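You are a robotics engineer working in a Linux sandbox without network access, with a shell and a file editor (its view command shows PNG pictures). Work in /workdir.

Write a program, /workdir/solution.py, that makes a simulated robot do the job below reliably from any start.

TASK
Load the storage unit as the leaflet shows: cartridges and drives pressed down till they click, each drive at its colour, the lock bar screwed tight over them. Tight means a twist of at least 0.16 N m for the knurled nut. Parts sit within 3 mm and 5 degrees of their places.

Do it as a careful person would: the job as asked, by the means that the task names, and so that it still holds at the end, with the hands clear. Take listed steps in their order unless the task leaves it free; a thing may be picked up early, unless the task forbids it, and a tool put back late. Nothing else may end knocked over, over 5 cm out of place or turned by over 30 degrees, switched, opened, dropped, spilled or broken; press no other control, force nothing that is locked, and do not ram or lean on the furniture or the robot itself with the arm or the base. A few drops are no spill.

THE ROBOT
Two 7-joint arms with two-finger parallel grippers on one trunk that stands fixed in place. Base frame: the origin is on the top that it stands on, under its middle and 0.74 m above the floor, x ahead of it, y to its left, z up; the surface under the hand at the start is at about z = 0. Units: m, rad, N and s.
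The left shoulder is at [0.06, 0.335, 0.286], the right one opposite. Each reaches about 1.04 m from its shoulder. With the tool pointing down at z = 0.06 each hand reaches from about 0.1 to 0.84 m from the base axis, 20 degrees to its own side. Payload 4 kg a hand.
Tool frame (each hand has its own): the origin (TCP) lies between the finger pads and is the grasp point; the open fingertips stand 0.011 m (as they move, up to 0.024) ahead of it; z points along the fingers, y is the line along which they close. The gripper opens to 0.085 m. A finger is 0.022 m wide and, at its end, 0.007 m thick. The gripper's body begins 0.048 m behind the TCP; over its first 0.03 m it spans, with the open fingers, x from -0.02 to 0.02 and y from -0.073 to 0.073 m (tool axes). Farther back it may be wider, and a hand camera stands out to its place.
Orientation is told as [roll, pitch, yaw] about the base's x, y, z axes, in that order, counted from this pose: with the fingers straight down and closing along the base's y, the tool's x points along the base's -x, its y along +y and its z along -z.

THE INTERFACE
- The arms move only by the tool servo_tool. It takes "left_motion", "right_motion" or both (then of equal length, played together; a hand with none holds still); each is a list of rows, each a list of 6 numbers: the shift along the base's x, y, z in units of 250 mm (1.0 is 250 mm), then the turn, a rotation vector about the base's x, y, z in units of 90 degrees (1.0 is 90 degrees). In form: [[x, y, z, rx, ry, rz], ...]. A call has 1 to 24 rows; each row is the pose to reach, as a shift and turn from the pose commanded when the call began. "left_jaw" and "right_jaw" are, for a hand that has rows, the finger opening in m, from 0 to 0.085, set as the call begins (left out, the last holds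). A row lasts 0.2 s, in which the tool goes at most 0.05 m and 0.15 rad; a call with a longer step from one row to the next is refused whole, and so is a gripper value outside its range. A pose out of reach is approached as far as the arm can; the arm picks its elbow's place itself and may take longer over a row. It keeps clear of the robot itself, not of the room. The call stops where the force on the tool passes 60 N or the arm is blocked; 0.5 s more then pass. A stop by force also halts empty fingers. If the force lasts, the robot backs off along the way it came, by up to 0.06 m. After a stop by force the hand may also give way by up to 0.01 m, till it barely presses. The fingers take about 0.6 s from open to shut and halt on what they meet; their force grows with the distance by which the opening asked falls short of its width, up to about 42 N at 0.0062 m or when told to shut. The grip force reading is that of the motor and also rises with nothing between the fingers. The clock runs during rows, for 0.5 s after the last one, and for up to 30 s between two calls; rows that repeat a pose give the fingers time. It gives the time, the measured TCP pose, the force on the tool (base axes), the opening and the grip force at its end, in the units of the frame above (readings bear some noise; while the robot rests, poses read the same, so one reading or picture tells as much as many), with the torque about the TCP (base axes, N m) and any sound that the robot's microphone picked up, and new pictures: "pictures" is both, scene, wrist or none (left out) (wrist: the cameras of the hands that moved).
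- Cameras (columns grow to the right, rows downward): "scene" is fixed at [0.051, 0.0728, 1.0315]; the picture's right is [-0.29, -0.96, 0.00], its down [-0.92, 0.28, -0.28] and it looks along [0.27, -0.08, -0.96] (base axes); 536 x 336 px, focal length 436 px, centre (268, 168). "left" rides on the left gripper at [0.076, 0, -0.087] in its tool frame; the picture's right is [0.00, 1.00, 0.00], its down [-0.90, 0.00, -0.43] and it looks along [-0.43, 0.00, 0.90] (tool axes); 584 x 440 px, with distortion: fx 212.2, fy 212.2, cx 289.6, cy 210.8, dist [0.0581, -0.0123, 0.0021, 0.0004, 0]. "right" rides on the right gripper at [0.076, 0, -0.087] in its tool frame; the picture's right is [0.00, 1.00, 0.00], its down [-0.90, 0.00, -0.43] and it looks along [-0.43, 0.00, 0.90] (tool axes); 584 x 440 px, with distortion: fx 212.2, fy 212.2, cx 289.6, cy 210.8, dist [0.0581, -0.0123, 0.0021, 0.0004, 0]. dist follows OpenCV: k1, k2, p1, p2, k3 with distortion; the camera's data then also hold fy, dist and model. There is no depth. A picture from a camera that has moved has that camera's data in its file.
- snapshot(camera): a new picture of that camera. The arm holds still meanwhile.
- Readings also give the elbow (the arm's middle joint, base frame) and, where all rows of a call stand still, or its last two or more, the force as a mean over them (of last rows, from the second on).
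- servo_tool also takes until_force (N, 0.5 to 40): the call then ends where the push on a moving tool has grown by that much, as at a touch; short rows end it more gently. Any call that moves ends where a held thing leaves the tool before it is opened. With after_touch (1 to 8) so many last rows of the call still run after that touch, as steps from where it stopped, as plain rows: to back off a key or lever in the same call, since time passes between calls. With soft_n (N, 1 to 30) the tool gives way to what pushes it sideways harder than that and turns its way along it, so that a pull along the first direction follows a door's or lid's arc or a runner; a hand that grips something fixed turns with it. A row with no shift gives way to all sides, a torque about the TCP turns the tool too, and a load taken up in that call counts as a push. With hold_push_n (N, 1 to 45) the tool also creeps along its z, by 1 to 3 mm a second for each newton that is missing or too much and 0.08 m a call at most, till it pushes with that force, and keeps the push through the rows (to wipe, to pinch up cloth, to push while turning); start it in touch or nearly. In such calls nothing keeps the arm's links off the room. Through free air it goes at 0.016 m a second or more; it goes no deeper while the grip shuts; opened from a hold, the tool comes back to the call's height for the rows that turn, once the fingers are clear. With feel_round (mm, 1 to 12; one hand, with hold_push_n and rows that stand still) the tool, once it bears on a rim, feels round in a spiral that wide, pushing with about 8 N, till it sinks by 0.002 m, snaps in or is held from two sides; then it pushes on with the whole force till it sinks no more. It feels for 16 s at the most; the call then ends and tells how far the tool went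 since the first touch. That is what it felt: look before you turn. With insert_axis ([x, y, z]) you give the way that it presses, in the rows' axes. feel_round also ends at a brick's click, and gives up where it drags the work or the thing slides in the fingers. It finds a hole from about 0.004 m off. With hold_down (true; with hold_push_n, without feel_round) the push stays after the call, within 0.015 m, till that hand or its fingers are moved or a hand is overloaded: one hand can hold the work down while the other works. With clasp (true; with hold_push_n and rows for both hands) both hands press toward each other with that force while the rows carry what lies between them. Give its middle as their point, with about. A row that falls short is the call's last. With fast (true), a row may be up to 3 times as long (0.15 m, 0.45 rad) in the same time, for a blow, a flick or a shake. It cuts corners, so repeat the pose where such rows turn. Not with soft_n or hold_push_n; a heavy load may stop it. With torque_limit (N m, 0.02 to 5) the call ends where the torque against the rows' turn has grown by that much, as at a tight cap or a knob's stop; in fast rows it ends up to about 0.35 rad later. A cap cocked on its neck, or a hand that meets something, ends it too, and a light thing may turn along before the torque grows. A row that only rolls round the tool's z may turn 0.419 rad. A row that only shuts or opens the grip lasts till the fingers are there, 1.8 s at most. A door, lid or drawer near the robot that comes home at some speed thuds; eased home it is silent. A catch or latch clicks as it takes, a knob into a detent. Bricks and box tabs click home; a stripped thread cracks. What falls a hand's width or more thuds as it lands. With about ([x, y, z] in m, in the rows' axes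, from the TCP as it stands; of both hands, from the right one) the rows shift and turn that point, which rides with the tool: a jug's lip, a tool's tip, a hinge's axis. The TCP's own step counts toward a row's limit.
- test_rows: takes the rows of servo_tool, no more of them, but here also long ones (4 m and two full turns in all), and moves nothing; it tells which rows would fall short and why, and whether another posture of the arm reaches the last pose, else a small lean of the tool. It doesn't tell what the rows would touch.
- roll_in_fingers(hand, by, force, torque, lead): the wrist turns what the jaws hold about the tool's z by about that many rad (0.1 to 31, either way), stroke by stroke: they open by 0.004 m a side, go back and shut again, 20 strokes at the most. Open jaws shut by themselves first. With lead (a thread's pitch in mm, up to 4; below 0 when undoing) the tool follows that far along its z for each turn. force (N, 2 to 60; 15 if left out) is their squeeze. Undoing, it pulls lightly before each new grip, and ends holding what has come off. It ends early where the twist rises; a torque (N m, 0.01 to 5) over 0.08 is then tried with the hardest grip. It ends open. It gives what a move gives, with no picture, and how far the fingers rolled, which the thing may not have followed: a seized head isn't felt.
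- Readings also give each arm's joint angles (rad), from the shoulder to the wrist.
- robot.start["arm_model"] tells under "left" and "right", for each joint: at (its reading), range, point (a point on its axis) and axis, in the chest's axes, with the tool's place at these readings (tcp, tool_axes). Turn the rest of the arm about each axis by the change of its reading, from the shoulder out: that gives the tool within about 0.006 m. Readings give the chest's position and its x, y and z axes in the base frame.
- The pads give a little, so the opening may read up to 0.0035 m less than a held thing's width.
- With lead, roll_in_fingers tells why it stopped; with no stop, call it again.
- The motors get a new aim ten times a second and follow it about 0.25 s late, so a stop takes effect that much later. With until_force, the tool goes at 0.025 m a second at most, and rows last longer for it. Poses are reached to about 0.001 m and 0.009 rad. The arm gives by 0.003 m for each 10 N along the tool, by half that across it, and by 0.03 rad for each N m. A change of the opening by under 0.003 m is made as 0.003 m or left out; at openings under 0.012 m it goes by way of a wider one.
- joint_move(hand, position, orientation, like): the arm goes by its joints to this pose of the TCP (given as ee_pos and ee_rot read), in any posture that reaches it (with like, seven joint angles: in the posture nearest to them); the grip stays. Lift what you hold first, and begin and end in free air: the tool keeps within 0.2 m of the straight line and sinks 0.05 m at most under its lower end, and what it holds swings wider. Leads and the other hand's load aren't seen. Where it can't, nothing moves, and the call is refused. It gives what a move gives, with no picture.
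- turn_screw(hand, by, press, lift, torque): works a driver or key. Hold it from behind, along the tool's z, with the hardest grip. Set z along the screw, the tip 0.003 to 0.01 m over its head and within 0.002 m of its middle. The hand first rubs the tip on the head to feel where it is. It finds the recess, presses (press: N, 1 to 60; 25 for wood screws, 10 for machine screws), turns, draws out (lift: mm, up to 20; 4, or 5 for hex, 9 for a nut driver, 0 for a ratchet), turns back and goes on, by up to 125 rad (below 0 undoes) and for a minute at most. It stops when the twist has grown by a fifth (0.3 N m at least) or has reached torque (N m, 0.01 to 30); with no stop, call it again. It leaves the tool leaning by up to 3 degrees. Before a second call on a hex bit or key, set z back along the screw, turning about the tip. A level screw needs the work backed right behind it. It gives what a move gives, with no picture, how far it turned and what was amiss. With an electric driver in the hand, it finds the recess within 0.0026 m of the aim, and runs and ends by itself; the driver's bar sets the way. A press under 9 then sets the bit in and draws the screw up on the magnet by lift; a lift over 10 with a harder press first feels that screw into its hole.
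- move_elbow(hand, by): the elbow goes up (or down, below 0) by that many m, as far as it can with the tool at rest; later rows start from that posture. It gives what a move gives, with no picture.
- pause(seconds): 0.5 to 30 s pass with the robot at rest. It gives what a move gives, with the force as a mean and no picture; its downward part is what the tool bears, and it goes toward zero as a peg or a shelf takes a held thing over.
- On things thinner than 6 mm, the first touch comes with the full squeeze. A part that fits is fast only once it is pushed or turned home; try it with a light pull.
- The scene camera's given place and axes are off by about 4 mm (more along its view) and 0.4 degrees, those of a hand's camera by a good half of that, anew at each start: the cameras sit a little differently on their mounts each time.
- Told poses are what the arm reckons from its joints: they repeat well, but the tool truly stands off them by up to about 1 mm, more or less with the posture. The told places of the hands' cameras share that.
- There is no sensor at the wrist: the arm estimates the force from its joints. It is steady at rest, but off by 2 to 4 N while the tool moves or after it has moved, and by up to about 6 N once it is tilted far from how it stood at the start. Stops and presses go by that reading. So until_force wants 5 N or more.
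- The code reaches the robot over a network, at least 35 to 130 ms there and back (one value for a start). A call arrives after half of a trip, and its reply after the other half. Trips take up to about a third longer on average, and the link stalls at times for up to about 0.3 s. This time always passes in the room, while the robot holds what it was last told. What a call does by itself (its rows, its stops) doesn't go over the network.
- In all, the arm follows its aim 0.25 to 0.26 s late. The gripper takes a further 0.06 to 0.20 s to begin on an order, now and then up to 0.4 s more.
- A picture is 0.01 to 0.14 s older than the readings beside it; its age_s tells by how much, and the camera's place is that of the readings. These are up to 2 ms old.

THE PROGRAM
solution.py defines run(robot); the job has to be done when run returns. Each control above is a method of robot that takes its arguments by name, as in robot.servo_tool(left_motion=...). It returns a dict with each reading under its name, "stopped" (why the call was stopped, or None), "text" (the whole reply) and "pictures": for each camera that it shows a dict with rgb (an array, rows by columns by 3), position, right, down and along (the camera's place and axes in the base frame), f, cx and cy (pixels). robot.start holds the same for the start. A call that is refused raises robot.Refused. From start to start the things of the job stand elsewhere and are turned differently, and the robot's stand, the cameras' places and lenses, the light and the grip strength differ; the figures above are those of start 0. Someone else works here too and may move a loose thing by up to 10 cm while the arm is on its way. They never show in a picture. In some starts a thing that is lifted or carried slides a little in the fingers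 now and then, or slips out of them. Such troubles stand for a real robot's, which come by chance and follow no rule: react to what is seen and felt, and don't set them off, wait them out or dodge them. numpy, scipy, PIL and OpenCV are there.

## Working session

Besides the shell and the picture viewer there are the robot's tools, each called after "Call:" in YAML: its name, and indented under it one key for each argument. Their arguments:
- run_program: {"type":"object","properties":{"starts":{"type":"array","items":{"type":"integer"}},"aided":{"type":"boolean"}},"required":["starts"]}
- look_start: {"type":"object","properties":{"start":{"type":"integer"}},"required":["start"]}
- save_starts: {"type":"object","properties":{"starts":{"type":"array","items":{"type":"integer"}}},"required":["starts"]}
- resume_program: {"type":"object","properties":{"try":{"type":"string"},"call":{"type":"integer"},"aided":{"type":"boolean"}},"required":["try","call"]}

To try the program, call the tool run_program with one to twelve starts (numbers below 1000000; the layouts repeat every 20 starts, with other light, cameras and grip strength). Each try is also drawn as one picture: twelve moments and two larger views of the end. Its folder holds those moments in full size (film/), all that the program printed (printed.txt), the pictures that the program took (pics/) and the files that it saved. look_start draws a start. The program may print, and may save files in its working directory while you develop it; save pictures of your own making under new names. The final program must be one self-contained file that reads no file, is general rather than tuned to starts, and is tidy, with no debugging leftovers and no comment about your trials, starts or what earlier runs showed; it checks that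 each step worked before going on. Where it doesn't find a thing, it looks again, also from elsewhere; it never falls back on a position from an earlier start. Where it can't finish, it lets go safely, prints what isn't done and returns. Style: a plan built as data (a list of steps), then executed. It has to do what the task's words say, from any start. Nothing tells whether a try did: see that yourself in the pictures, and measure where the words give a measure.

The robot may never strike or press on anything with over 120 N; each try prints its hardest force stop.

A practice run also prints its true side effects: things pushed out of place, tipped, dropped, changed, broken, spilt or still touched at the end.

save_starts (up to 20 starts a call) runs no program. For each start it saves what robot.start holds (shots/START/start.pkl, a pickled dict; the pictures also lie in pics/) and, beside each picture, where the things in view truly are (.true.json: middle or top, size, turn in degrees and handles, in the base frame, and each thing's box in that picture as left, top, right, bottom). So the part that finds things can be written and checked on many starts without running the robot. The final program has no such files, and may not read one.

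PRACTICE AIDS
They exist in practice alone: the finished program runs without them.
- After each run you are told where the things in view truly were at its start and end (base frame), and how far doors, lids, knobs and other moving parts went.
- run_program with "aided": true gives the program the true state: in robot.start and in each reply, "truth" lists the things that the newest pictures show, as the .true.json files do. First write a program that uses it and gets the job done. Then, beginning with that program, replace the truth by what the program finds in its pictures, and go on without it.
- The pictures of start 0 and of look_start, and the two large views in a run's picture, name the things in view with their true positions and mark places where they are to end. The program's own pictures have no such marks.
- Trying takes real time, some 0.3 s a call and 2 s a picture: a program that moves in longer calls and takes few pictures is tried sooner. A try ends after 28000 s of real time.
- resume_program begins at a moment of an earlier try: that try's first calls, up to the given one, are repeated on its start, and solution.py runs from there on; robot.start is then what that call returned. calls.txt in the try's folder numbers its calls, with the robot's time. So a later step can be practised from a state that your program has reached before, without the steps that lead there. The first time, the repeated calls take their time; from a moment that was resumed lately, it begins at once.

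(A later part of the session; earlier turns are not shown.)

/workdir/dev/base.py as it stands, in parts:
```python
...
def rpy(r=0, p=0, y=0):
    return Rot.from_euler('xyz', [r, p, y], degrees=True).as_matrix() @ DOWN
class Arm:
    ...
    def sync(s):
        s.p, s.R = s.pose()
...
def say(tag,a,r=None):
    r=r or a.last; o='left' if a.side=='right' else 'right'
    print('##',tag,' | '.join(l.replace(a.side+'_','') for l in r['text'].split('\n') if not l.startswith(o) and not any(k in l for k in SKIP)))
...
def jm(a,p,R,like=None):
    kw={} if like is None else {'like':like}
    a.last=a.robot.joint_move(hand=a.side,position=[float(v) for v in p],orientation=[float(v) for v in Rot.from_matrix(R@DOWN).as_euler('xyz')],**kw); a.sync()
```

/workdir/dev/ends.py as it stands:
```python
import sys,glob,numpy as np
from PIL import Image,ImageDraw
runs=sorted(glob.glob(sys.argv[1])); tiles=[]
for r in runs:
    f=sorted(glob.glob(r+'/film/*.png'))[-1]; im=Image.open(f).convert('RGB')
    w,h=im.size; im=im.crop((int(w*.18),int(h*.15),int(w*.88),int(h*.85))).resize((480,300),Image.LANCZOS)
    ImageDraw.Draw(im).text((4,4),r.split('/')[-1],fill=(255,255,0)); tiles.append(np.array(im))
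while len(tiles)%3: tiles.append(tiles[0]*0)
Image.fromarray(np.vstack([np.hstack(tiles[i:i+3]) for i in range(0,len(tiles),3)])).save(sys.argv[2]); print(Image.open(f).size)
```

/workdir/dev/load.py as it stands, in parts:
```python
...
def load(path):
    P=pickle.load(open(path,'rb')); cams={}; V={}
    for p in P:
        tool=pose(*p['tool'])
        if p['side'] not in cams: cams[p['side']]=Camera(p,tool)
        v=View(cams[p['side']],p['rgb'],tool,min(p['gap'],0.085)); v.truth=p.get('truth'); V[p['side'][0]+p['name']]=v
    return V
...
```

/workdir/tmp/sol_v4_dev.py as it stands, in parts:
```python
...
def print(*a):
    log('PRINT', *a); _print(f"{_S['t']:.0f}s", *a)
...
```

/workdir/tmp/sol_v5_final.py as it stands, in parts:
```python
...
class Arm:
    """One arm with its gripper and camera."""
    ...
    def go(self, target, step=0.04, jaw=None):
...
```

View /workdir/tmp/ends021.png

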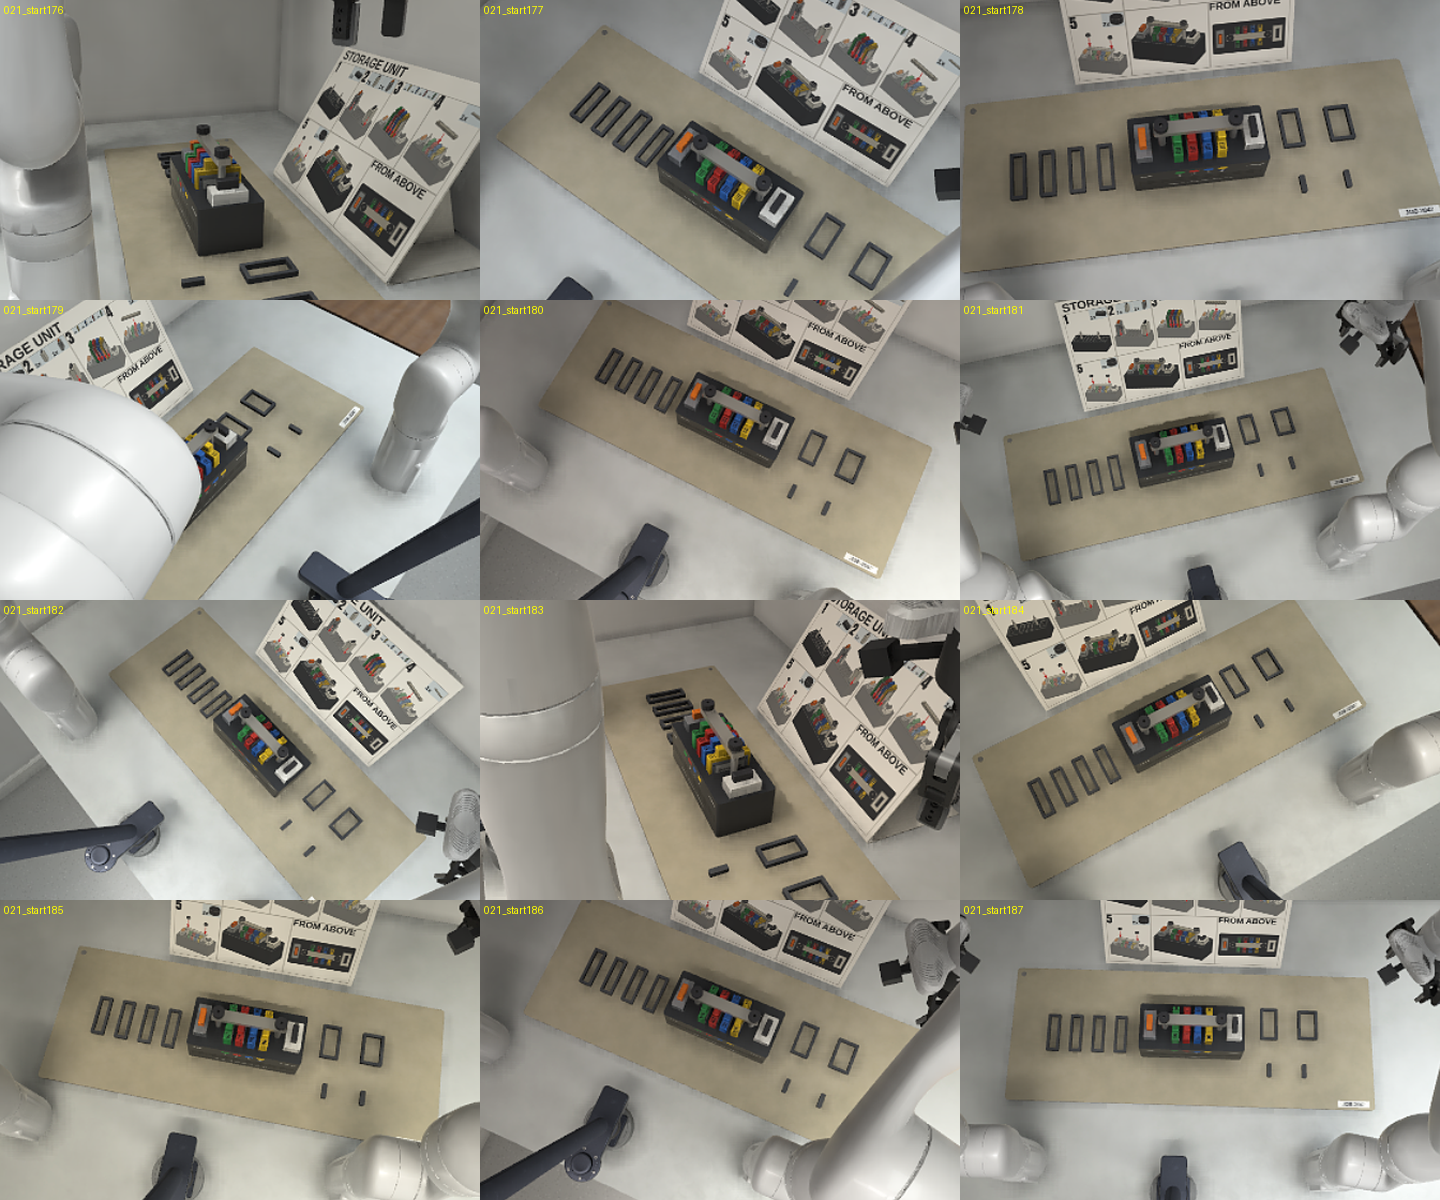

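Call:
run_program:
  starts: [188,189,190,191,192,193,194,195,196,197,198,199]

```text
start 188: the program ran to its end; ended at 1171 s after 510 calls; force stops 0; side effects: none; picture: runs/022_start188/film.png
truly, at the start (base frame, m): lock bar middle [0.23, -0.35, 0.02], turned -90.0 degrees; green drive caddy middle [0.305, 0.086, 0.064], turned -90.0 degrees; red drive caddy middle [0.305, 0.19, 0.064], turned -90.0 degrees; blue drive caddy middle [0.305, 0.034, 0.064], turned -90.0 degrees; yellow drive caddy middle [0.305, 0.138, 0.064], turned -90.0 degrees; fan cartridge middle [0.399, -0.245, 0.02], turned 49.0 degrees; power cartridge middle [0.394, -0.45, 0.022], turned -141.0 degrees; knurled nut middle [0.189, 0.203, 0.013], turned -95.0 degrees; knurled nut middle [0.172, -0.047, 0.013], turned 106.0 degrees; storage unit leaflet middle [0.58, -0.13, 0.133], turned -90.0 degrees; storage case middle [0.305, -0.13, 0.078], turned -90.0 degrees; beige job board middle [0.305, -0.13, 0.008], turned -90.0 degrees
truly, at the end (base frame, m): lock bar middle [0.305, -0.13, 0.138], turned -90.0 degrees; green drive caddy middle [0.305, -0.094, 0.074], turned -90.0 degrees; red drive caddy middle [0.305, -0.118, 0.074], turned -90.0 degrees; blue drive caddy middle [0.305, -0.142, 0.074], turned -90.0 degrees; yellow drive caddy middle [0.305, -0.166, 0.074], turned -90.0 degrees; fan cartridge middle [0.305, -0.038, 0.068], turned 90.0 degrees; power cartridge middle [0.305, -0.222, 0.068], turned 90.0 degrees; knurled nut middle [0.305, -0.19, 0.15], turned -147.0 degrees; knurled nut middle [0.305, -0.07, 0.15], turned 47.0 degrees; storage case middle [0.305, -0.13, 0.078], turned -90.0 degrees; storage unit leaflet middle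 [0.58, -0.13, 0.133], turned -90.0 degrees
Done: every part is in its place and the nuts are tight.

start 189: the program ran to its end; ended at 1083 s after 476 calls; force stops 0; side effects: none; picture: runs/022_start189/film.png
truly, at the start (base frame, m): lock bar middle [0.28, -0.25, 0.02], turned -90.0 degrees; green drive caddy middle [0.355, 0.186, 0.064], turned -90.0 degrees; red drive caddy middle [0.355, 0.29, 0.064], turned -90.0 degrees; blue drive caddy middle [0.355, 0.134, 0.064], turned -90.0 degrees; yellow drive caddy middle [0.355, 0.238, 0.064], turned -90.0 degrees; fan cartridge middle [0.39, -0.21, 0.058], turned -90.0 degrees; power cartridge middle [0.39, -0.3, 0.058], turned -90.0 degrees; knurled nut middle [0.212, 0.207, 0.013], turned -174.0 degrees; knurled nut middle [0.244, -0.074, 0.013], turned 36.0 degrees; storage case middle [0.355, -0.03, 0.078], turned -90.0 degrees; storage unit leaflet middle [0.63, -0.03, 0.133], turned -90.0 degrees; beige job board middle [0.355, -0.03, 0.008], turned -90.0 degrees
truly, at the end (base frame, m): lock bar middle [0.355, -0.029, 0.138], turned -90.0 degrees; green drive caddy middle [0.355, 0.006, 0.074], turned -90.0 degrees; red drive caddy middle [0.355, -0.018, 0.074], turned -90.0 degrees; blue drive caddy middle [0.355, -0.042, 0.074], turned -90.0 degrees; yellow drive caddy middle [0.355, -0.066, 0.074], turned -90.0 degrees; fan cartridge middle [0.355, 0.062, 0.068], turned -90.0 degrees; power cartridge middle [0.355, -0.122, 0.068], turned -90.0 degrees; knurled nut middle [0.355, -0.09, 0.15], turned 146.0 degrees; knurled nut middle [0.355, 0.03, 0.15], turned -84.0 degrees
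Done: every part is in its place and the nuts are tight.

start 190: the program ran to its end; ended at 1404 s after 646 calls; force stops 0; side effects: none; picture: runs/022_start190/film.png
truly, at the start (base frame, m): lock bar middle [0.28, -0.25, 0.02], turned -90.0 degrees; green drive caddy middle [0.355, 0.186, 0.064], turned -90.0 degrees; red drive caddy middle [0.355, 0.29, 0.064], turned -90.0 degrees; blue drive caddy middle [0.355, 0.134, 0.064], turned -90.0 degrees; yellow drive caddy middle [0.355, 0.238, 0.064], turned -90.0 degrees; fan cartridge middle [0.461, -0.177, 0.019], turned 94.0 degrees; power cartridge middle [0.39, -0.3, 0.058], turned -90.0 degrees; knurled nut middle [0.231, 0.0, 0.013], turned 133.0 degrees; knurled nut middle [0.212, -0.062, 0.013], turned 63.0 degrees; storage case middle [0.355, -0.03, 0.078], turned -90.0 degrees; storage unit leaflet middle [0.631, -0.058, 0.133], turned -90.0 degrees; beige job board middle [0.355, -0.03, 0.008], turned -90.0 degrees
truly, at the end (base frame, m): lock bar middle [0.355, -0.03, 0.138], turned -90.0 degrees; green drive caddy middle [0.355, 0.006, 0.074], turned -90.0 degrees; red drive caddy middle [0.355, -0.018, 0.074], turned -90.0 degrees; blue drive caddy middle [0.355, -0.042, 0.074], turned -90.0 degrees; yellow drive caddy middle [0.355, -0.066, 0.074], turned -90.0 degrees; fan cartridge middle [0.354, 0.062, 0.068], turned 90.0 degrees; power cartridge middle [0.355, -0.122, 0.068], turned -90.0 degrees; knurled nut middle [0.355, -0.09, 0.15], turned 115.0 degrees; knurled nut middle [0.354, 0.03, 0.15], turned 39.0 degrees
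fan: it slipped out of the fingers
nut 1: it doesn't go in
Done: every part is in its place and the nuts are tight.

start 191: the program ran to its end; ended at 1158 s after 505 calls; force stops 0; side effects: none; picture: runs/022_start191/film.png
truly, at the start (base frame, m): lock bar middle [0.23, -0.3, 0.02], turned -90.0 degrees; green drive caddy middle [0.305, 0.136, 0.064], turned -90.0 degrees; red drive caddy middle [0.305, 0.24, 0.064], turned -90.0 degrees; blue drive caddy middle [0.305, 0.084, 0.064], turned -90.0 degrees; yellow drive caddy middle [0.305, 0.188, 0.064], turned -90.0 degrees; fan cartridge middle [0.414, -0.164, 0.019], turned 12.0 degrees; power cartridge middle [0.34, -0.35, 0.058], turned -90.0 degrees; knurled nut middle [0.133, -0.089, 0.007], turned -177.0 degrees; knurled nut middle [0.2, -0.001, 0.013], turned -38.0 degrees; storage unit leaflet middle [0.58, -0.08, 0.133], turned -90.0 degrees; storage case middle [0.305, -0.08, 0.078], turned -90.0 degrees; beige job board middle [0.305, -0.08, 0.008], turned -90.0 degrees
truly, at the end (base frame, m): lock bar middle [0.305, -0.079, 0.138], turned -90.0 degrees; green drive caddy middle [0.305, -0.044, 0.074], turned -90.0 degrees; red drive caddy middle [0.305, -0.068, 0.074], turned -90.0 degrees; blue drive caddy middle [0.305, -0.092, 0.074], turned -90.0 degrees; yellow drive caddy middle [0.305, -0.116, 0.074], turned -90.0 degrees; fan cartridge middle [0.305, 0.012, 0.068], turned 90.0 degrees; power cartridge middle [0.305, -0.172, 0.068], turned -90.0 degrees; knurled nut middle [0.305, -0.02, 0.15], turned 149.0 degrees; knurled nut middle [0.305, -0.14, 0.15], turned -139.0 degrees
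Done: every part is in its place and the nuts are tight.

start 192: the program ran to its end; ended at 1236 s after 533 calls; force stops 0; side effects: none; picture: runs/022_start192/film.png
truly, at the start (base frame, m): lock bar middle [0.23, -0.2, 0.02], turned -90.0 degrees; green drive caddy middle [0.305, 0.236, 0.064], turned -90.0 degrees; red drive caddy middle [0.305, 0.34, 0.064], turned -90.0 degrees; blue drive caddy middle [0.305, 0.184, 0.064], turned -90.0 degrees; yellow drive caddy middle [0.305, 0.288, 0.064], turned -90.0 degrees; fan cartridge middle [0.418, -0.15, 0.019], turned 92.0 degrees; power cartridge middle [0.331, -0.309, 0.022], turned 15.0 degrees; knurled nut middle [0.151, 0.096, 0.013], turned 138.0 degrees; knurled nut middle [0.14, 0.273, 0.011], turned -123.0 degrees; storage case middle [0.305, 0.02, 0.078], turned -90.0 degrees; storage unit leaflet middle [0.58, 0.02, 0.133], turned -90.0 degrees; beige job board middle [0.305, 0.02, 0.008], turned -90.0 degrees
truly, at the end (base frame, m): lock bar middle [0.305, 0.02, 0.138], turned -90.0 degrees; green drive caddy middle [0.305, 0.056, 0.074], turned -90.0 degrees; red drive caddy middle [0.305, 0.032, 0.074], turned -90.0 degrees; blue drive caddy middle [0.305, 0.008, 0.074], turned -90.0 degrees; yellow drive caddy middle [0.305, -0.016, 0.074], turned -90.0 degrees; fan cartridge middle [0.305, 0.112, 0.068], turned -90.0 degrees; power cartridge middle [0.305, -0.072, 0.068], turned -90.0 degrees; knurled nut middle [0.305, 0.08, 0.15], turned 85.0 degrees; knurled nut middle [0.305, -0.04, 0.15], turned -75.0 degrees
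Done: every part is in its place and the nuts are tight.

start 193: the program ran to its end; ended at 1191 s after 539 calls; force stops 0; side effects: none; picture: runs/022_start193/film.png
truly, at the start (base frame, m): lock bar middle [0.28, -0.25, 0.02], turned -90.0 degrees; green drive caddy middle [0.355, 0.186, 0.064], turned -90.0 degrees; red drive caddy middle [0.355, 0.29, 0.064], turned -90.0 degrees; blue drive caddy middle [0.355, 0.134, 0.064], turned -90.0 degrees; yellow drive caddy middle [0.355, 0.238, 0.064], turned -90.0 degrees; fan cartridge middle [0.455, -0.1, 0.019], turned 69.0 degrees; power cartridge middle [0.39, -0.3, 0.058], turned -90.0 degrees; knurled nut middle [0.261, 0.133, 0.013], turned -142.0 degrees; knurled nut middle [0.121, 0.111, 0.007], turned -14.0 degrees; storage case middle [0.355, -0.03, 0.078], turned -90.0 degrees; storage unit leaflet middle [0.63, -0.03, 0.133], turned -90.0 degrees; beige job board middle [0.355, -0.03, 0.008], turned -90.0 degrees
truly, at the end (base frame, m): lock bar middle [0.355, -0.03, 0.138], turned -90.0 degrees; green drive caddy middle [0.355, 0.006, 0.074], turned -90.0 degrees; red drive caddy middle [0.355, -0.018, 0.074], turned -90.0 degrees; blue drive caddy middle [0.355, -0.042, 0.074], turned -90.0 degrees; yellow drive caddy middle [0.355, -0.066, 0.074], turned -90.0 degrees; fan cartridge middle [0.355, 0.062, 0.068], turned -90.0 degrees; power cartridge middle [0.355, -0.122, 0.068], turned -90.0 degrees; knurled nut middle [0.355, 0.03, 0.15], turned -145.0 degrees; knurled nut middle [0.355, -0.09, 0.15], turned -43.0 degrees
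yellow: it slipped out of the fingers
Done: every part is in its place and the nuts are tight.

start 194: the program ran to its end; ended at 1098 s after 492 calls; force stops 0; side effects: none; picture: runs/022_start194/film.png
truly, at the start (base frame, m): lock bar middle [0.28, -0.3, 0.02], turned -90.0 degrees; green drive caddy middle [0.355, 0.136, 0.064], turned -90.0 degrees; red drive caddy middle [0.355, 0.24, 0.064], turned -90.0 degrees; blue drive caddy middle [0.355, 0.084, 0.064], turned -90.0 degrees; yellow drive caddy middle [0.355, 0.188, 0.064], turned -90.0 degrees; fan cartridge middle [0.357, -0.225, 0.058], turned 88.0 degrees; power cartridge middle [0.455, -0.328, 0.022], turned -134.0 degrees; knurled nut middle [0.122, -0.089, 0.007], turned 110.0 degrees; knurled nut middle [0.18, 0.055, 0.007], turned -45.0 degrees; storage case middle [0.355, -0.08, 0.078], turned -90.0 degrees; storage unit leaflet middle [0.63, -0.08, 0.133], turned -90.0 degrees; beige job board middle [0.355, -0.08, 0.008], turned -90.0 degrees
truly, at the end (base frame, m): lock bar middle [0.355, -0.079, 0.138], turned -90.0 degrees; green drive caddy middle [0.355, -0.044, 0.074], turned -90.0 degrees; red drive caddy middle [0.355, -0.068, 0.074], turned -90.0 degrees; blue drive caddy middle [0.355, -0.092, 0.074], turned -90.0 degrees; yellow drive caddy middle [0.355, -0.116, 0.074], turned -90.0 degrees; fan cartridge middle [0.355, 0.012, 0.068], turned 90.0 degrees; power cartridge middle [0.355, -0.172, 0.068], turned 90.0 degrees; knurled nut middle [0.355, -0.02, 0.15], turned 84.0 degrees; knurled nut middle [0.355, -0.14, 0.15], turned -89.0 degrees; storage case middle [0.355, -0.08, 0.078], turned -90.0 degrees
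Done: every part is in its place and the nuts are tight.

start 195: the program ran to its end; ended at 1152 s after 478 calls; force stops 0; side effects: none; picture: runs/022_start195/film.png
truly, at the start (base frame, m): lock bar middle [0.28, -0.35, 0.02], turned -90.0 degrees; green drive caddy middle [0.355, 0.086, 0.064], turned -90.0 degrees; red drive caddy middle [0.355, 0.19, 0.064], turned -90.0 degrees; blue drive caddy middle [0.355, 0.034, 0.064], turned -90.0 degrees; yellow drive caddy middle [0.355, 0.138, 0.064], turned -90.0 degrees; fan cartridge middle [0.446, -0.334, 0.058], turned 142.0 degrees; power cartridge middle [0.399, -0.458, 0.022], turned 6.0 degrees; knurled nut middle [0.19, -0.048, 0.011], turned 91.0 degrees; knurled nut middle [0.238, -0.273, 0.013], turned 163.0 degrees; storage unit leaflet middle [0.63, -0.13, 0.133], turned -90.0 degrees; storage case middle [0.355, -0.13, 0.078], turned -90.0 degrees; beige job board middle [0.355, -0.13, 0.008], turned -90.0 degrees
truly, at the end (base frame, m): lock bar middle [0.355, -0.129, 0.138], turned -90.0 degrees; green drive caddy middle [0.355, -0.094, 0.074], turned -90.0 degrees; red drive caddy middle [0.355, -0.118, 0.074], turned -90.0 degrees; blue drive caddy middle [0.355, -0.142, 0.074], turned -90.0 degrees; yellow drive caddy middle [0.355, -0.166, 0.074], turned -90.0 degrees; fan cartridge middle [0.355, -0.038, 0.068], turned 90.0 degrees; power cartridge middle [0.355, -0.222, 0.068], turned -90.0 degrees; knurled nut middle [0.355, -0.19, 0.15], turned 95.0 degrees; knurled nut middle [0.355, -0.07, 0.15], turned 40.0 degrees; storage case middle [0.355, -0.13, 0.078], turned -90.0 degrees
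Done: every part is in its place and the nuts are tight.

start 196: the program ran to its end; ended at 1181 s after 523 calls; force stops 0; side effects: none; picture: runs/022_start196/film.png
truly, at the start (base frame, m): lock bar middle [0.23, -0.3, 0.02], turned -90.0 degrees; green drive caddy middle [0.305, 0.136, 0.064], turned -90.0 degrees; red drive caddy middle [0.305, 0.24, 0.064], turned -90.0 degrees; blue drive caddy middle [0.305, 0.084, 0.064], turned -90.0 degrees; yellow drive caddy middle [0.305, 0.188, 0.064], turned -90.0 degrees; fan cartridge middle [0.404, -0.197, 0.02], turned 53.0 degrees; power cartridge middle [0.34, -0.35, 0.058], turned -90.0 degrees; knurled nut middle [0.183, -0.007, 0.013], turned -97.0 degrees; knurled nut middle [0.154, 0.095, 0.013], turned -175.0 degrees; storage unit leaflet middle [0.582, -0.116, 0.133], turned -89.0 degrees; storage case middle [0.305, -0.08, 0.078], turned -90.0 degrees; beige job board middle [0.305, -0.08, 0.008], turned -90.0 degrees
truly, at the end (base frame, m): lock bar middle [0.305, -0.079, 0.138], turned -90.0 degrees; green drive caddy middle [0.305, -0.044, 0.074], turned -90.0 degrees; red drive caddy middle [0.305, -0.068, 0.074], turned -90.0 degrees; blue drive caddy middle [0.305, -0.092, 0.074], turned -90.0 degrees; yellow drive caddy middle [0.305, -0.116, 0.074], turned -90.0 degrees; fan cartridge middle [0.305, 0.012, 0.068], turned 90.0 degrees; power cartridge middle [0.305, -0.172, 0.068], turned -90.0 degrees; knurled nut middle [0.305, -0.02, 0.15], turned -132.0 degrees; knurled nut middle [0.305, -0.14, 0.15], turned 157.0 degrees; storage unit leaflet middle [0.582, -0.116, 0.133], turned -89.0 degrees
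Done: every part is in its place and the nuts are tight.

start 197: the program ran to its end; ended at 1174 s after 507 calls; force stops 0; side effects: none; picture: runs/022_start197/film.png
truly, at the start (base frame, m): lock bar middle [0.28, -0.3, 0.02], turned -90.0 degrees; green drive caddy middle [0.355, 0.136, 0.064], turned -90.0 degrees; red drive caddy middle [0.355, 0.24, 0.064], turned -90.0 degrees; blue drive caddy middle [0.355, 0.084, 0.064], turned -90.0 degrees; yellow drive caddy middle [0.355, 0.188, 0.064], turned -90.0 degrees; fan cartridge middle [0.39, -0.26, 0.058], turned -90.0 degrees; power cartridge middle [0.366, -0.406, 0.022], turned 175.0 degrees; knurled nut middle [0.268, -0.137, 0.013], turned -49.0 degrees; knurled nut middle [0.267, -0.064, 0.013], turned -119.0 degrees; storage case middle [0.355, -0.08, 0.078], turned -90.0 degrees; beige job board middle [0.355, -0.08, 0.008], turned -90.0 degrees; storage unit leaflet middle [0.632, -0.097, 0.133], turned -90.0 degrees
truly, at the end (base frame, m): lock bar middle [0.355, -0.079, 0.138], turned -90.0 degrees; green drive caddy middle [0.355, -0.044, 0.074], turned -90.0 degrees; red drive caddy middle [0.355, -0.068, 0.074], turned -90.0 degrees; blue drive caddy middle [0.355, -0.092, 0.074], turned -90.0 degrees; yellow drive caddy middle [0.355, -0.116, 0.074], turned -90.0 degrees; fan cartridge middle [0.355, 0.012, 0.068], turned -90.0 degrees; power cartridge middle [0.355, -0.172, 0.068], turned 90.0 degrees; knurled nut middle [0.355, -0.02, 0.15], turned -169.0 degrees; knurled nut middle [0.355, -0.14, 0.15], turned 93.0 degrees; storage case middle [0.355, -0.08, 0.078], turned -90.0 degrees
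Done: every part is in its place and the nuts are tight.

start 198: the program ran to its end; ended at 1195 s after 539 calls; force stops 0; side effects: none; picture: runs/022_start198/film.png
truly, at the start (base frame, m): lock bar middle [0.28, -0.2, 0.02], turned -90.0 degrees; green drive caddy middle [0.355, 0.236, 0.064], turned -90.0 degrees; red drive caddy middle [0.355, 0.34, 0.064], turned -90.0 degrees; blue drive caddy middle [0.355, 0.184, 0.064], turned -90.0 degrees; yellow drive caddy middle [0.355, 0.288, 0.064], turned -90.0 degrees; fan cartridge middle [0.463, -0.135, 0.019], turned 80.0 degrees; power cartridge middle [0.465, -0.225, 0.022], turned 105.0 degrees; knurled nut middle [0.291, 0.237, 0.013], turned 77.0 degrees; knurled nut middle [0.219, 0.139, 0.013], turned 57.0 degrees; storage case middle [0.355, 0.02, 0.078], turned -90.0 degrees; beige job board middle [0.355, 0.02, 0.008], turned -90.0 degrees; storage unit leaflet middle [0.63, 0.02, 0.133], turned -90.0 degrees
truly, at the end (base frame, m): lock bar middle [0.355, 0.02, 0.138], turned -90.0 degrees; green drive caddy middle [0.355, 0.056, 0.074], turned -90.0 degrees; red drive caddy middle [0.355, 0.032, 0.074], turned -90.0 degrees; blue drive caddy middle [0.355, 0.008, 0.074], turned -90.0 degrees; yellow drive caddy middle [0.355, -0.016, 0.074], turned -90.0 degrees; fan cartridge middle [0.355, 0.112, 0.068], turned -90.0 degrees; power cartridge middle [0.355, -0.072, 0.068], turned -90.0 degrees; knurled nut middle [0.355, -0.04, 0.15], turned 122.0 degrees; knurled nut middle [0.355, 0.08, 0.15], turned 11.0 degrees
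Done: every part is in its place and the nuts are tight.

start 199: the program ran to its end; ended at 1238 s after 564 calls; force stops 0; side effects: none; picture: runs/022_start199/film.png
truly, at the start (base frame, m): lock bar middle [0.28, -0.25, 0.02], turned -90.0 degrees; green drive caddy middle [0.355, 0.186, 0.064], turned -90.0 degrees; red drive caddy middle [0.355, 0.29, 0.064], turned -90.0 degrees; blue drive caddy middle [0.355, 0.134, 0.064], turned -90.0 degrees; yellow drive caddy middle [0.355, 0.238, 0.064], turned -90.0 degrees; fan cartridge middle [0.464, -0.192, 0.019], turned -56.0 degrees; power cartridge middle [0.458, -0.328, 0.022], turned -78.0 degrees; knurled nut middle [0.232, -0.023, 0.013], turned 178.0 degrees; knurled nut middle [0.226, 0.104, 0.013], turned 171.0 degrees; storage case middle [0.355, -0.03, 0.078], turned -90.0 degrees; storage unit leaflet middle [0.63, -0.03, 0.133], turned -90.0 degrees; beige job board middle [0.355, -0.03, 0.008], turned -90.0 degrees
truly, at the end (base frame, m): lock bar middle [0.355, -0.029, 0.138], turned -90.0 degrees; green drive caddy middle [0.355, 0.006, 0.074], turned -90.0 degrees; red drive caddy middle [0.355, -0.018, 0.074], turned -90.0 degrees; blue drive caddy middle [0.355, -0.042, 0.074], turned -90.0 degrees; yellow drive caddy middle [0.355, -0.066, 0.074], turned -90.0 degrees; fan cartridge middle [0.355, 0.062, 0.068], turned 90.0 degrees; power cartridge middle [0.355, -0.122, 0.068], turned 90.0 degrees; knurled nut middle [0.355, 0.03, 0.15], turned 144.0 degrees; knurled nut middle [0.355, -0.09, 0.15], turned 133.0 degrees
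yellow: it slipped out of the fingers
Done: every part is in its place and the nuts are tight.
```

```bash
cd /workdir; python3 dev/ends.py 'runs/022_*' tmp/ends022.png; head -3 runs/022_start190/calls.txt | cut -c1-300; grep -n "feel_round\|roll_in" runs/022_start190/calls.txt | cut -c1-260; for r in runs/021_* runs/022_*; do echo -n "$(basename $r | cut -c10-):$(grep -c feel_round $r/calls.txt)/$(grep -c roll_in $r/calls.txt) "; done
```

```text
(640, 400)
1 2.0 s joint_move
2 2.1 s test_rows
3 6.4 s joint_move
568:568 974.5 s roll_in_fingers
572:572 1038.7 s roll_in_fingers
576:576 1094.6 s roll_in_fingers
578:578 1107.0 s roll_in_fingers
615:615 1220.8 s roll_in_fingers
619:619 1286.3 s roll_in_fingers
623:623 1340.9 s roll_in_fingers
627:627 1354.3 s roll_in_fingers
176:0/8 177:0/8 178:0/8 179:0/8 180:0/8 181:0/8 182:0/8 183:0/8 184:0/8 185:0/8 186:0/8 187:0/8 188:0/8 189:0/8 190:0/8 191:0/8 192:0/8 193:0/8 194:0/8 195:0/8 196:0/8 197:0/8 198:0/8 199:0/8 
```

View /workdir/tmp/ends022.png

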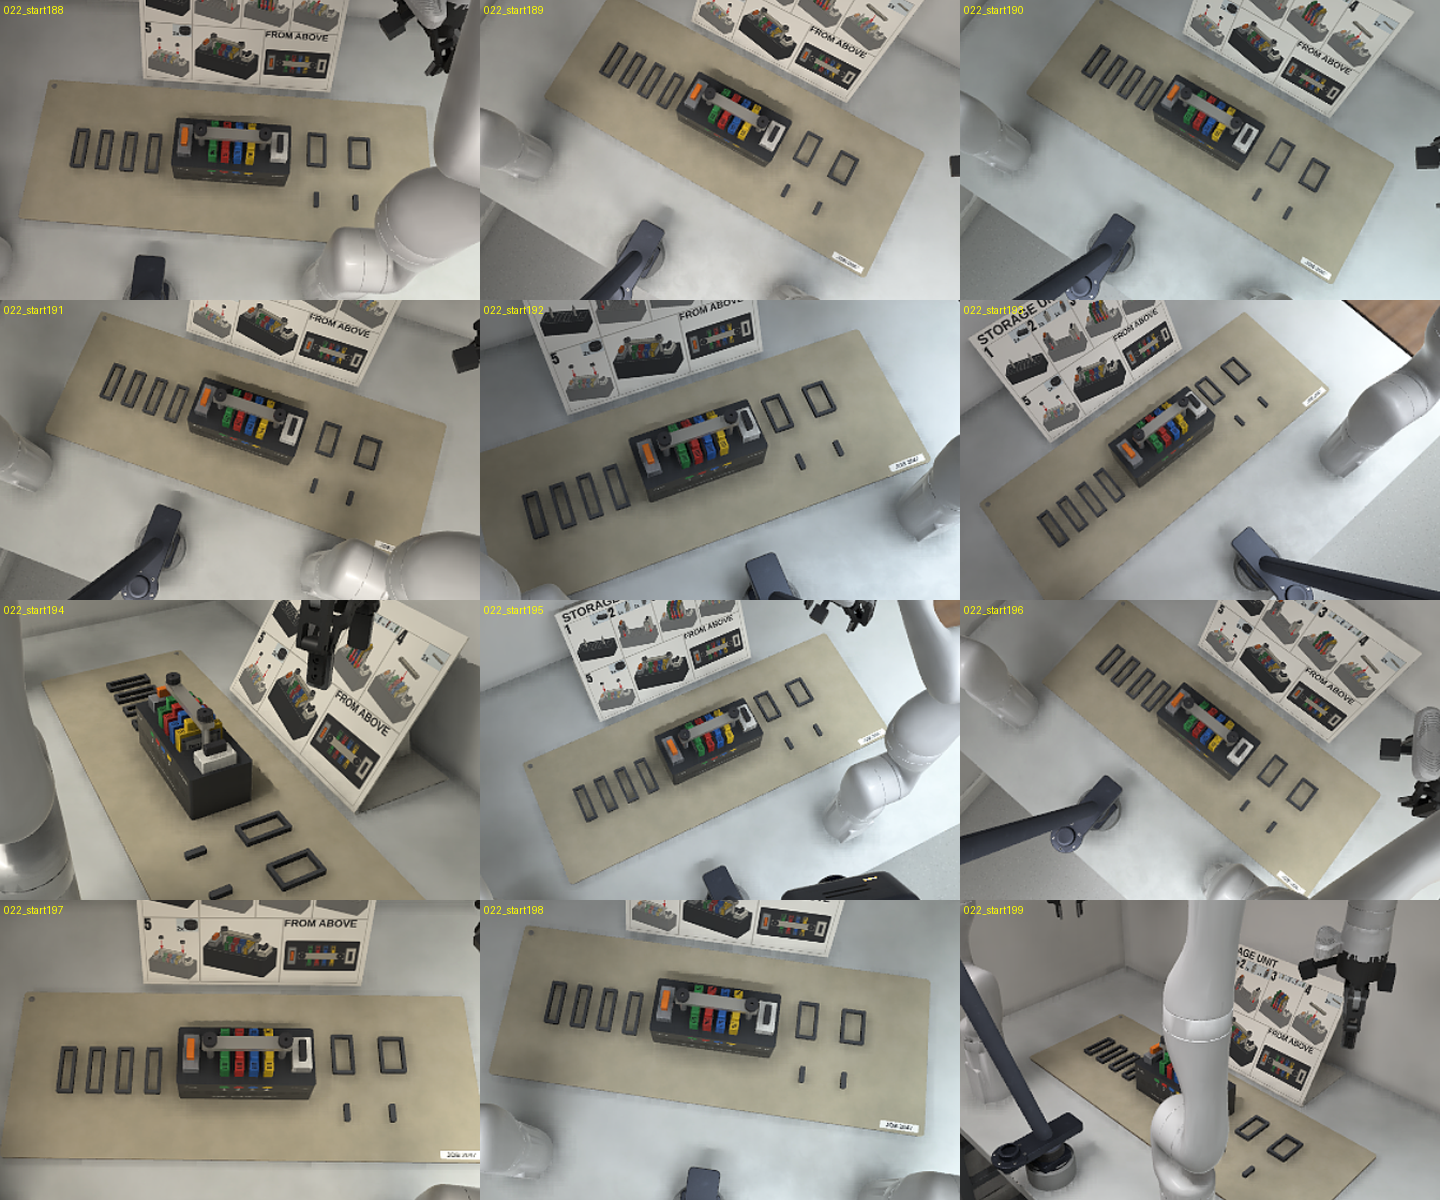

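```bash
cd /workdir; sed -n '455,568p' runs/022_start190/calls.txt | awk '{printf "%s:%s:%s ", $1,$2,substr($4,1,5)}' | fold -w 200; echo; ls runs/022_start190/pics | grep png | tail -42 | tr '\n' ' '; cat runs/022_start190/pics/$(ls runs/022_start190/pics | grep json | tail -20 | head -1) | head -c 700
```

```text
455:731.0:servo 456:735.1:joint 457:735.3:test_ 458:736.5:servo 459:737.3:servo 460:738.8:servo 461:739.8:servo 462:740.6:servo 463:741.4:servo 464:742.9:servo 465:743.7:servo 466:745.2:servo 467:750.
5:joint 468:750.6:test_ 469:756.7:joint 470:756.8:test_ 471:758.1:servo 472:759.9:servo 473:760.8:servo 474:762.5:servo 475:763.3:servo 476:764.1:servo 477:766.1:servo 478:767.9:servo 479:768.9:servo 
480:770.9:servo 481:772.7:servo 482:773.5:servo 483:774.8:servo 484:775.8:servo 485:776.6:servo 486:777.4:servo 487:778.2:servo 488:779.6:servo 489:780.5:servo 490:781.3:servo 491:782.1:servo 492:782.
9:servo 493:784.2:servo 494:785.1:servo 495:785.9:servo 496:786.7:servo 497:787.5:servo 498:788.8:servo 499:789.6:servo 500:790.5:servo 501:791.3:servo 502:792.1:servo 503:793.5:servo 504:794.4:servo 
505:795.2:servo 506:796.0:servo 507:797.4:servo 508:814.1:servo 509:815.2:servo 510:816.2:servo 511:817.0:servo 512:818.4:servo 513:819.2:servo 514:820.0:servo 515:821.4:servo 516:822.2:servo 517:823.
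1:servo 518:823.9:servo 519:825.4:servo 520:836.5:servo 521:837.7:servo 522:838.6:servo 523:839.4:servo 524:840.3:servo 525:841.1:servo 526:842.0:servo 527:842.8:servo 528:843.6:servo 529:845.0:servo 
530:845.8:servo 531:846.6:servo 532:847.4:servo 533:848.8:servo 534:862.5:servo 535:863.7:servo 536:864.7:servo 537:866.1:servo 538:867.4:servo 539:868.8:servo 540:870.1:servo 541:875.6:joint 542:875.
8:test_ 543:878.9:joint 544:879.0:test_ 545:880.2:servo 546:881.0:servo 547:882.4:servo 548:887.7:joint 549:887.8:test_ 550:888.8:servo 551:889.6:servo 552:890.8:servo 553:895.6:joint 554:895.8:test_ 
555:897.0:servo 556:897.8:servo 557:899.5:servo 558:904.1:joint 559:904.2:test_ 560:905.5:servo 561:906.3:servo 562:907.9:servo 563:908.7:servo 564:909.5:servo 565:910.9:servo 566:911.7:servo 567:912.
5:servo 568:974.5:roll_ 
357_left.png 372_right.png 384_left.png 387_left.png 394_left.png 399_left.png 413_right.png 425_left.png 427_left.png 437_left.png 441_left.png 456_right.png 466_right.png 468_right.png 477_right.png 483_right.png 488_right.png 493_right.png 505_right.png 518_left.png 520_left.png 529_left.png 534_left.png 539_left.png 544_left.png 550_left.png 559_left.png 562_left.png 572_left.png 577_left.png 595_right.png 601_right.png 606_right.png 611_right.png 636_right.png 638_right.png 647_right.png 652_right.png 665_right.png 690_right.png 695_right.png 700_right.png {"position": [0.3554, -0.0472, 0.2659], "right": [-1.0, -0.0036, -0.0009], "down": [-0.0036, 0.8876, 0.4606], "along": [-0.0009, 0.4606, -0.8876], "f": 212.2, "cx": 289.6, "cy": 210.8, "fy": 212.2, "dist": [0.0581, -0.0123, 0.0021, 0.0004, 0], "model": "radial", "age_s": 0.022}
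```

```bash
cd /workdir; ls dev; cat dev/base.py | head -70; tail -3 runs/022_start190/calls.txt; tail -2 runs/022_start189/calls.txt; python3 - <<'E'
import pickle
s=pickle.load(open('/workdir/shots/0/start.pkl','rb'));print(list(s))
E
head -c 500 shots/0/pics/*scene*.true.json
```

```text
base.py
bench_plan.py
bench_search.py
bs.sh
ends.py
exp_drag.py
hooks.py
load.py
meas.py
mkfallen.py
plan.py
rv.py
short.py
story.py
stress.py
vis0.py
import numpy as np, cv2, pickle
from scipy.spatial.transform import Rotation as Rot
DOWN = np.diag([-1.0, 1.0, -1.0])
def rpy(r=0, p=0, y=0):
    return Rot.from_euler('xyz', [r, p, y], degrees=True).as_matrix() @ DOWN
class Arm:
    def __init__(s, robot, side):
        s.robot, s.side = robot, side
        s.last = robot.start
        s.sync()
    def sync(s):
        s.p, s.R = s.pose()
    def pose(s):
        r = s.last
        return np.array(r[s.side+'_ee_pos']), Rot.from_euler('xyz', r[s.side+'_ee_rot']).as_matrix() @ DOWN
    def go(s, p=None, R=None, jaw=None, step=0.04, hold=0, **kw):
        p = s.p if p is None else np.array(p, float); R = s.R if R is None else R
        while True:
            d = p - s.p; w = Rot.from_matrix(R @ s.R.T).as_rotvec()
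            n = max(1, int(np.ceil(max(np.linalg.norm(d)/step, np.linalg.norm(w)/0.13))))
            m = min(n, 24-hold)
            rows = [list(d*(i+1)/n/0.25) + list(w*(i+1)/n/(np.pi/2)) for i in range(m)]
            rows += [rows[-1]]*hold
            a = {s.side+'_motion': [[float(v) for v in r] for r in rows]}
            if jaw is not None: a[s.side+'_jaw'] = jaw
            s.last = s.robot.servo_tool(**a, **kw)
            if s.last['stopped']:
                s.sync(); return s.last
            s.p = s.p + d*m/n; s.R = Rot.from_rotvec(w*m/n).as_matrix() @ s.R
            if m == n: return s.last
    def snap(s):
        return s.robot.snapshot(camera=s.side)['pictures'][s.side]
P=[]
SKIP=('elbow','joint angles','chest','joints allow')
def say(tag,a,r=None):
    r=r or a.last; o='left' if a.side=='right' else 'right'
    print('##',tag,' | '.join(l.replace(a.side+'_','') for l in r['text'].split('\n') if not l.startswith(o) and not any(k in l for k in SKIP)))
def shot(a,tag=''):
    pic=a.snap(); pic.update(side=a.side,gap=a.last[a.side+'_finger_gap'],tool=a.pose(),name=tag); P.append(pic)
    pickle.dump(P,open('P.pkl','wb'))
def jm(a,p,R,like=None):
    kw={} if like is None else {'like':like}
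    a.last=a.robot.joint_move(hand=a.side,position=[float(v) for v in p],orientation=[float(v) for v in Rot.from_matrix(R@DOWN).as_euler('xyz')],**kw); a.sync()
644 1394.6 s servo_tool
645 1404.0 s joint_move
646 1404.1 s test_rows
475 1082.7 s joint_move
476 1082.8 s test_rows
['stopped', 'text', 't', 'left_ee_pos', 'left_ee_rot', 'left_wrist_force', 'left_ft_torque', 'left_finger_gap', 'left_grip_force', 'left_joint angles', 'left_elbow', 'right_ee_pos', 'right_ee_rot', 'right_wrist_force', 'right_ft_torque', 'right_finger_gap', 'right_grip_force', 'right_joint angles', 'right_elbow', 'chest position', 'chest axes', 'pictures', 'arm_model']
{"time_s": 0.0, "things": [{"name": "lock bar", "centre": [0.28, -0.25, 0.02], "size": [0.144, 0.022, 0.01], "yaw": -90.0, "tilt": 0, "foot_top_z": [0.015, 0.025], "box": [338, 147, 397, 172]}, {"name": "green drive caddy", "centre": [0.355, 0.186, 0.064], "size": [0.015, 0.074, 0.116], "yaw": -90.0, "tilt": 0, "foot_top_z": [0.006, 0.122], "box": [170, 157, 192, 198]}, {"name": "red drive caddy", "centre": [0.355, 0.29, 0.064], "size": [0.015, 0.074, 0.116], "yaw": -90.0, "tilt": 0, "foot_top_z
```

```bash
cd /workdir; cat > dev/exp_twist.py <<'E'
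def nuts(robot, side):
    t = robot.snapshot(camera=side).get('truth') or []
    t = t['things'] if isinstance(t, dict) else t
    return [(x['centre'], x['yaw'], x.get('foot_top_z')) for x in t if 'nut' in x['name']]
def torque(robot, side):
    return np.mean([robot.pause(seconds=1.0)[side + '_ft_torque'][2] for _ in range(6)])
def twist(robot):
    a = Arm(robot, 'right')
    for y, sign in ((0.03, 1), (-0.09, -1)):
        jm(a, (0.355, y, 0.30), rpy(y=-90), like=[1.4, 0.42, 0.7, 1.9, -0.35, 0.95, -1.7])
        a.go((0.355, y, 0.19), jaw=0.04); a.go((0.355, y, 0.172), step=0.005, hold=2)
        zero = torque(robot, 'right')
        a.go(jaw=0, hold=6)
        print('nut', y, 'loosen' if sign > 0 else 'tighten', 'zero', round(zero, 3), 'gripped', round(torque(robot, 'right') - zero, 3), [n for n in nuts(robot, 'right') if abs(n[0][1] - y) < .01])
        for deg in (0.5, 1, 1.5, 2, 3, 4, 6, 9):
            a.go(R=rpy(y=-90 + sign * deg), hold=2)
            print(deg, 'torque', round(torque(robot, 'right') - zero, 3), 'hand', round(np.degrees(a.last['right_ee_rot'][2]) + 90, 2), [n[1] for n in nuts(robot, 'right') if abs(n[0][1] - y) < .01])
        a.go(jaw=0.04, hold=3); a.go((0.355, y, 0.30))
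def entry(robot):
    a = Arm(robot, 'left'); say('start', a); print(nuts(robot, 'left'))
    a.go(a.p - (0, 0, 0.018), step=0.005, until_force=13); say('touch', a); print(nuts(robot, 'left'))
    a.go(hold=2, hold_push_n=10, feel_round=3, insert_axis=[0, 0, -1]); a.sync(); say('feel', a); print(nuts(robot, 'left'))
    a.go(a.p - (0, 0, 0.005), step=0.005, until_force=8); say('touch', a); print(nuts(robot, 'left'))
def run(robot):
    (twist if robot.start['t'] > 1000 else entry)(robot)
E
cat dev/base.py dev/exp_twist.py > solution.py
```

```text
(no output)
```

Call:
resume_program:
  try: "022_start189"
  call: 475
  aided: true

```text
start 189: the program ran to its end; ended at 1320 s after 166 calls; force stops 0; side effects: none; picture: runs/023_start189/film.png
truly, at the start (base frame, m): lock bar middle [0.28, -0.25, 0.02], turned -90.0 degrees; green drive caddy middle [0.355, 0.186, 0.064], turned -90.0 degrees; red drive caddy middle [0.355, 0.29, 0.064], turned -90.0 degrees; blue drive caddy middle [0.355, 0.134, 0.064], turned -90.0 degrees; yellow drive caddy middle [0.355, 0.238, 0.064], turned -90.0 degrees; fan cartridge middle [0.39, -0.21, 0.058], turned -90.0 degrees; power cartridge middle [0.39, -0.3, 0.058], turned -90.0 degrees; knurled nut middle [0.212, 0.207, 0.013], turned -174.0 degrees; knurled nut middle [0.244, -0.074, 0.013], turned 36.0 degrees; storage case middle [0.355, -0.03, 0.078], turned -90.0 degrees; storage unit leaflet middle [0.63, -0.03, 0.133], turned -90.0 degrees; beige job board middle [0.355, -0.03, 0.008], turned -90.0 degrees
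truly, at the end (base frame, m): lock bar middle [0.355, -0.029, 0.138], turned -90.0 degrees; green drive caddy middle [0.355, 0.006, 0.074], turned -90.0 degrees; red drive caddy middle [0.355, -0.018, 0.074], turned -90.0 degrees; blue drive caddy middle [0.355, -0.042, 0.074], turned -90.0 degrees; yellow drive caddy middle [0.355, -0.066, 0.074], turned -90.0 degrees; fan cartridge middle [0.355, 0.062, 0.068], turned -90.0 degrees; power cartridge middle [0.355, -0.122, 0.068], turned -90.0 degrees; knurled nut middle [0.355, -0.09, 0.15], turned 150.0 degrees; knurled nut middle [0.355, 0.03, 0.15], turned -71.0 degrees; storage case middle [0.355, -0.03, 0.078], turned -90.0 degrees; beige job board middle [0.355, -0.03, 0.008], turned -90.0 degrees; storage unit leaflet middle [0.63, -0.03, 0.133], turned -90.0 degrees
nut 0.03 loosen zero 0.155 gripped -0.087 [([0.355, 0.03, 0.15], -83.0, [0.143, 0.157])]
0.5 torque -0.013 hand 0.27 [-83.0]
1 torque 0.0 hand 0.79 [-82.0]
1.5 torque -0.122 hand 1.31 [-81.0]
2 torque -0.128 hand 1.71 [-80.0]
3 torque -0.06 hand 2.74 [-79.0]
4 torque -0.077 hand 4.0 [-77.0]
6 torque -0.235 hand 5.89 [-75.0]
9 torque -0.29 hand 8.87 [-71.0]
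nut -0.09 tighten zero -0.103 gripped -0.043 [([0.355, -0.09, 0.15], 147.0, [0.143, 0.157])]
0.5 torque 0.032 hand -0.7 [147.0]
1 torque 0.023 hand -1.21 [148.0]
1.5 torque 0.012 hand -1.39 [149.0]
2 torque -0.007 hand -2.13 [150.0]
3 torque -0.073 hand -3.11 [152.0]
4 torque -0.138 hand -4.02 [152.0]
6 torque -0.013 hand -5.8 [152.0]
9 torque -0.008 hand -8.66 [150.0]
```

Call:
resume_program:
  try: "022_start190"
  call: 506
  aided: true

```text
start 190: the program ran to its end; ended at 816 s after 7 calls; force stops 0; side effects: store nut1 is still touched; picture: runs/024_start190/film.png
truly, at the start (base frame, m): lock bar middle [0.28, -0.25, 0.02], turned -90.0 degrees; green drive caddy middle [0.355, 0.186, 0.064], turned -90.0 degrees; red drive caddy middle [0.355, 0.29, 0.064], turned -90.0 degrees; blue drive caddy middle [0.355, 0.134, 0.064], turned -90.0 degrees; yellow drive caddy middle [0.355, 0.238, 0.064], turned -90.0 degrees; fan cartridge middle [0.461, -0.177, 0.019], turned 94.0 degrees; power cartridge middle [0.39, -0.3, 0.058], turned -90.0 degrees; knurled nut middle [0.231, 0.0, 0.013], turned 133.0 degrees; knurled nut middle [0.212, -0.062, 0.013], turned 63.0 degrees; storage case middle [0.355, -0.03, 0.078], turned -90.0 degrees; storage unit leaflet middle [0.631, -0.058, 0.133], turned -90.0 degrees; beige job board middle [0.355, -0.03, 0.008], turned -90.0 degrees
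truly, at the end (base frame, m): lock bar middle [0.354, -0.03, 0.138], turned -90.0 degrees; green drive caddy middle [0.355, 0.006, 0.074], turned -90.0 degrees; red drive caddy middle [0.355, -0.018, 0.074], turned -90.0 degrees; blue drive caddy middle [0.355, -0.042, 0.074], turned -90.0 degrees; yellow drive caddy middle [0.355, -0.066, 0.074], turned -90.0 degrees; fan cartridge middle [0.355, 0.062, 0.068], turned 90.0 degrees; power cartridge middle [0.355, -0.122, 0.068], turned -90.0 degrees; knurled nut middle [0.231, 0.0, 0.013], turned 133.0 degrees; knurled nut middle [0.355, 0.03, 0.154], turned 67.0 degrees; storage case middle [0.355, -0.03, 0.078], turned -90.0 degrees; beige job board middle [0.355, -0.03, 0.008], turned -90.0 degrees; storage unit leaflet middle [0.631, -0.058, 0.133], turned -90.0 degrees
## start t: 796.0 | ee_pos: [0.355, 0.0316, 0.1802] | ee_rot: [-0.005, -0.04, 1.569] | wrist_force: [1.3, -1.1, -0.8] | ft_torque: [0.06, -0.06, 0.03] | finger_gap: 0.022 | grip_force: 37.9
[([0.231, 0.0, 0.013], 133.0, [0.006, 0.02]), ([0.355, 0.033, 0.162], 68.0, [0.154, 0.17])]
## touch t: 797.5 | ee_pos: [0.3554, 0.0309, 0.175] | ee_rot: [-0.005, -0.04, 1.569] | wrist_force: [1.2, 0.9, 2.2] | ft_torque: [-0.14, -0.11, 0.06] | finger_gap: 0.022 | grip_force: 38.2 | stopped in row 4 (left hand): the force on the tool changed by as much as was asked; the commanded pose now lies on the row's line, as far along as the tool got
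[([0.231, 0.0, 0.013], 133.0, [0.006, 0.02]), ([0.355, 0.032, 0.157], 68.0, [0.149, 0.165])]
## feel t: 814.9 | ee_pos: [0.3551, 0.0285, 0.1726] | ee_rot: [-0.007, -0.024, 1.566] | wrist_force: [-7.7, -1.9, 12.0] | mean force: [1.44, 0.35, 8.68] | ft_torque: [-0.45, 0.21, 0.03] | finger_gap: 0.022 | grip_force: 38.0 | the left tool went since the first touch: [-0.0003, -0.0024, -0.0026]
[([0.231, 0.0, 0.013], 133.0, [0.006, 0.02]), ([0.355, 0.03, 0.154], 67.0, [0.147, 0.161])]
## touch t: 816.2 | ee_pos: [0.355, 0.0285, 0.1726] | ee_rot: [-0.005, -0.024, 1.566] | wrist_force: [1.7, 0.3, 0.8] | ft_torque: [-0.25, 0.02, 0.04] | finger_gap: 0.022 | grip_force: 38.1 | stopped in row 2 (left hand): the force on the tool changed by as much as was asked; the commanded pose now lies on the row's line, as far along as the tool got
[([0.231, 0.0, 0.013], 133.0, [0.006, 0.02]), ([0.355, 0.03, 0.154], 67.0, [0.147, 0.161])]
```

```bash
cd /workdir; cp tmp/sol_v5_final.py solution.py; md5sum solution.py
```

```text
418569438790d33d7cfa017869be0f08  solution.py
```

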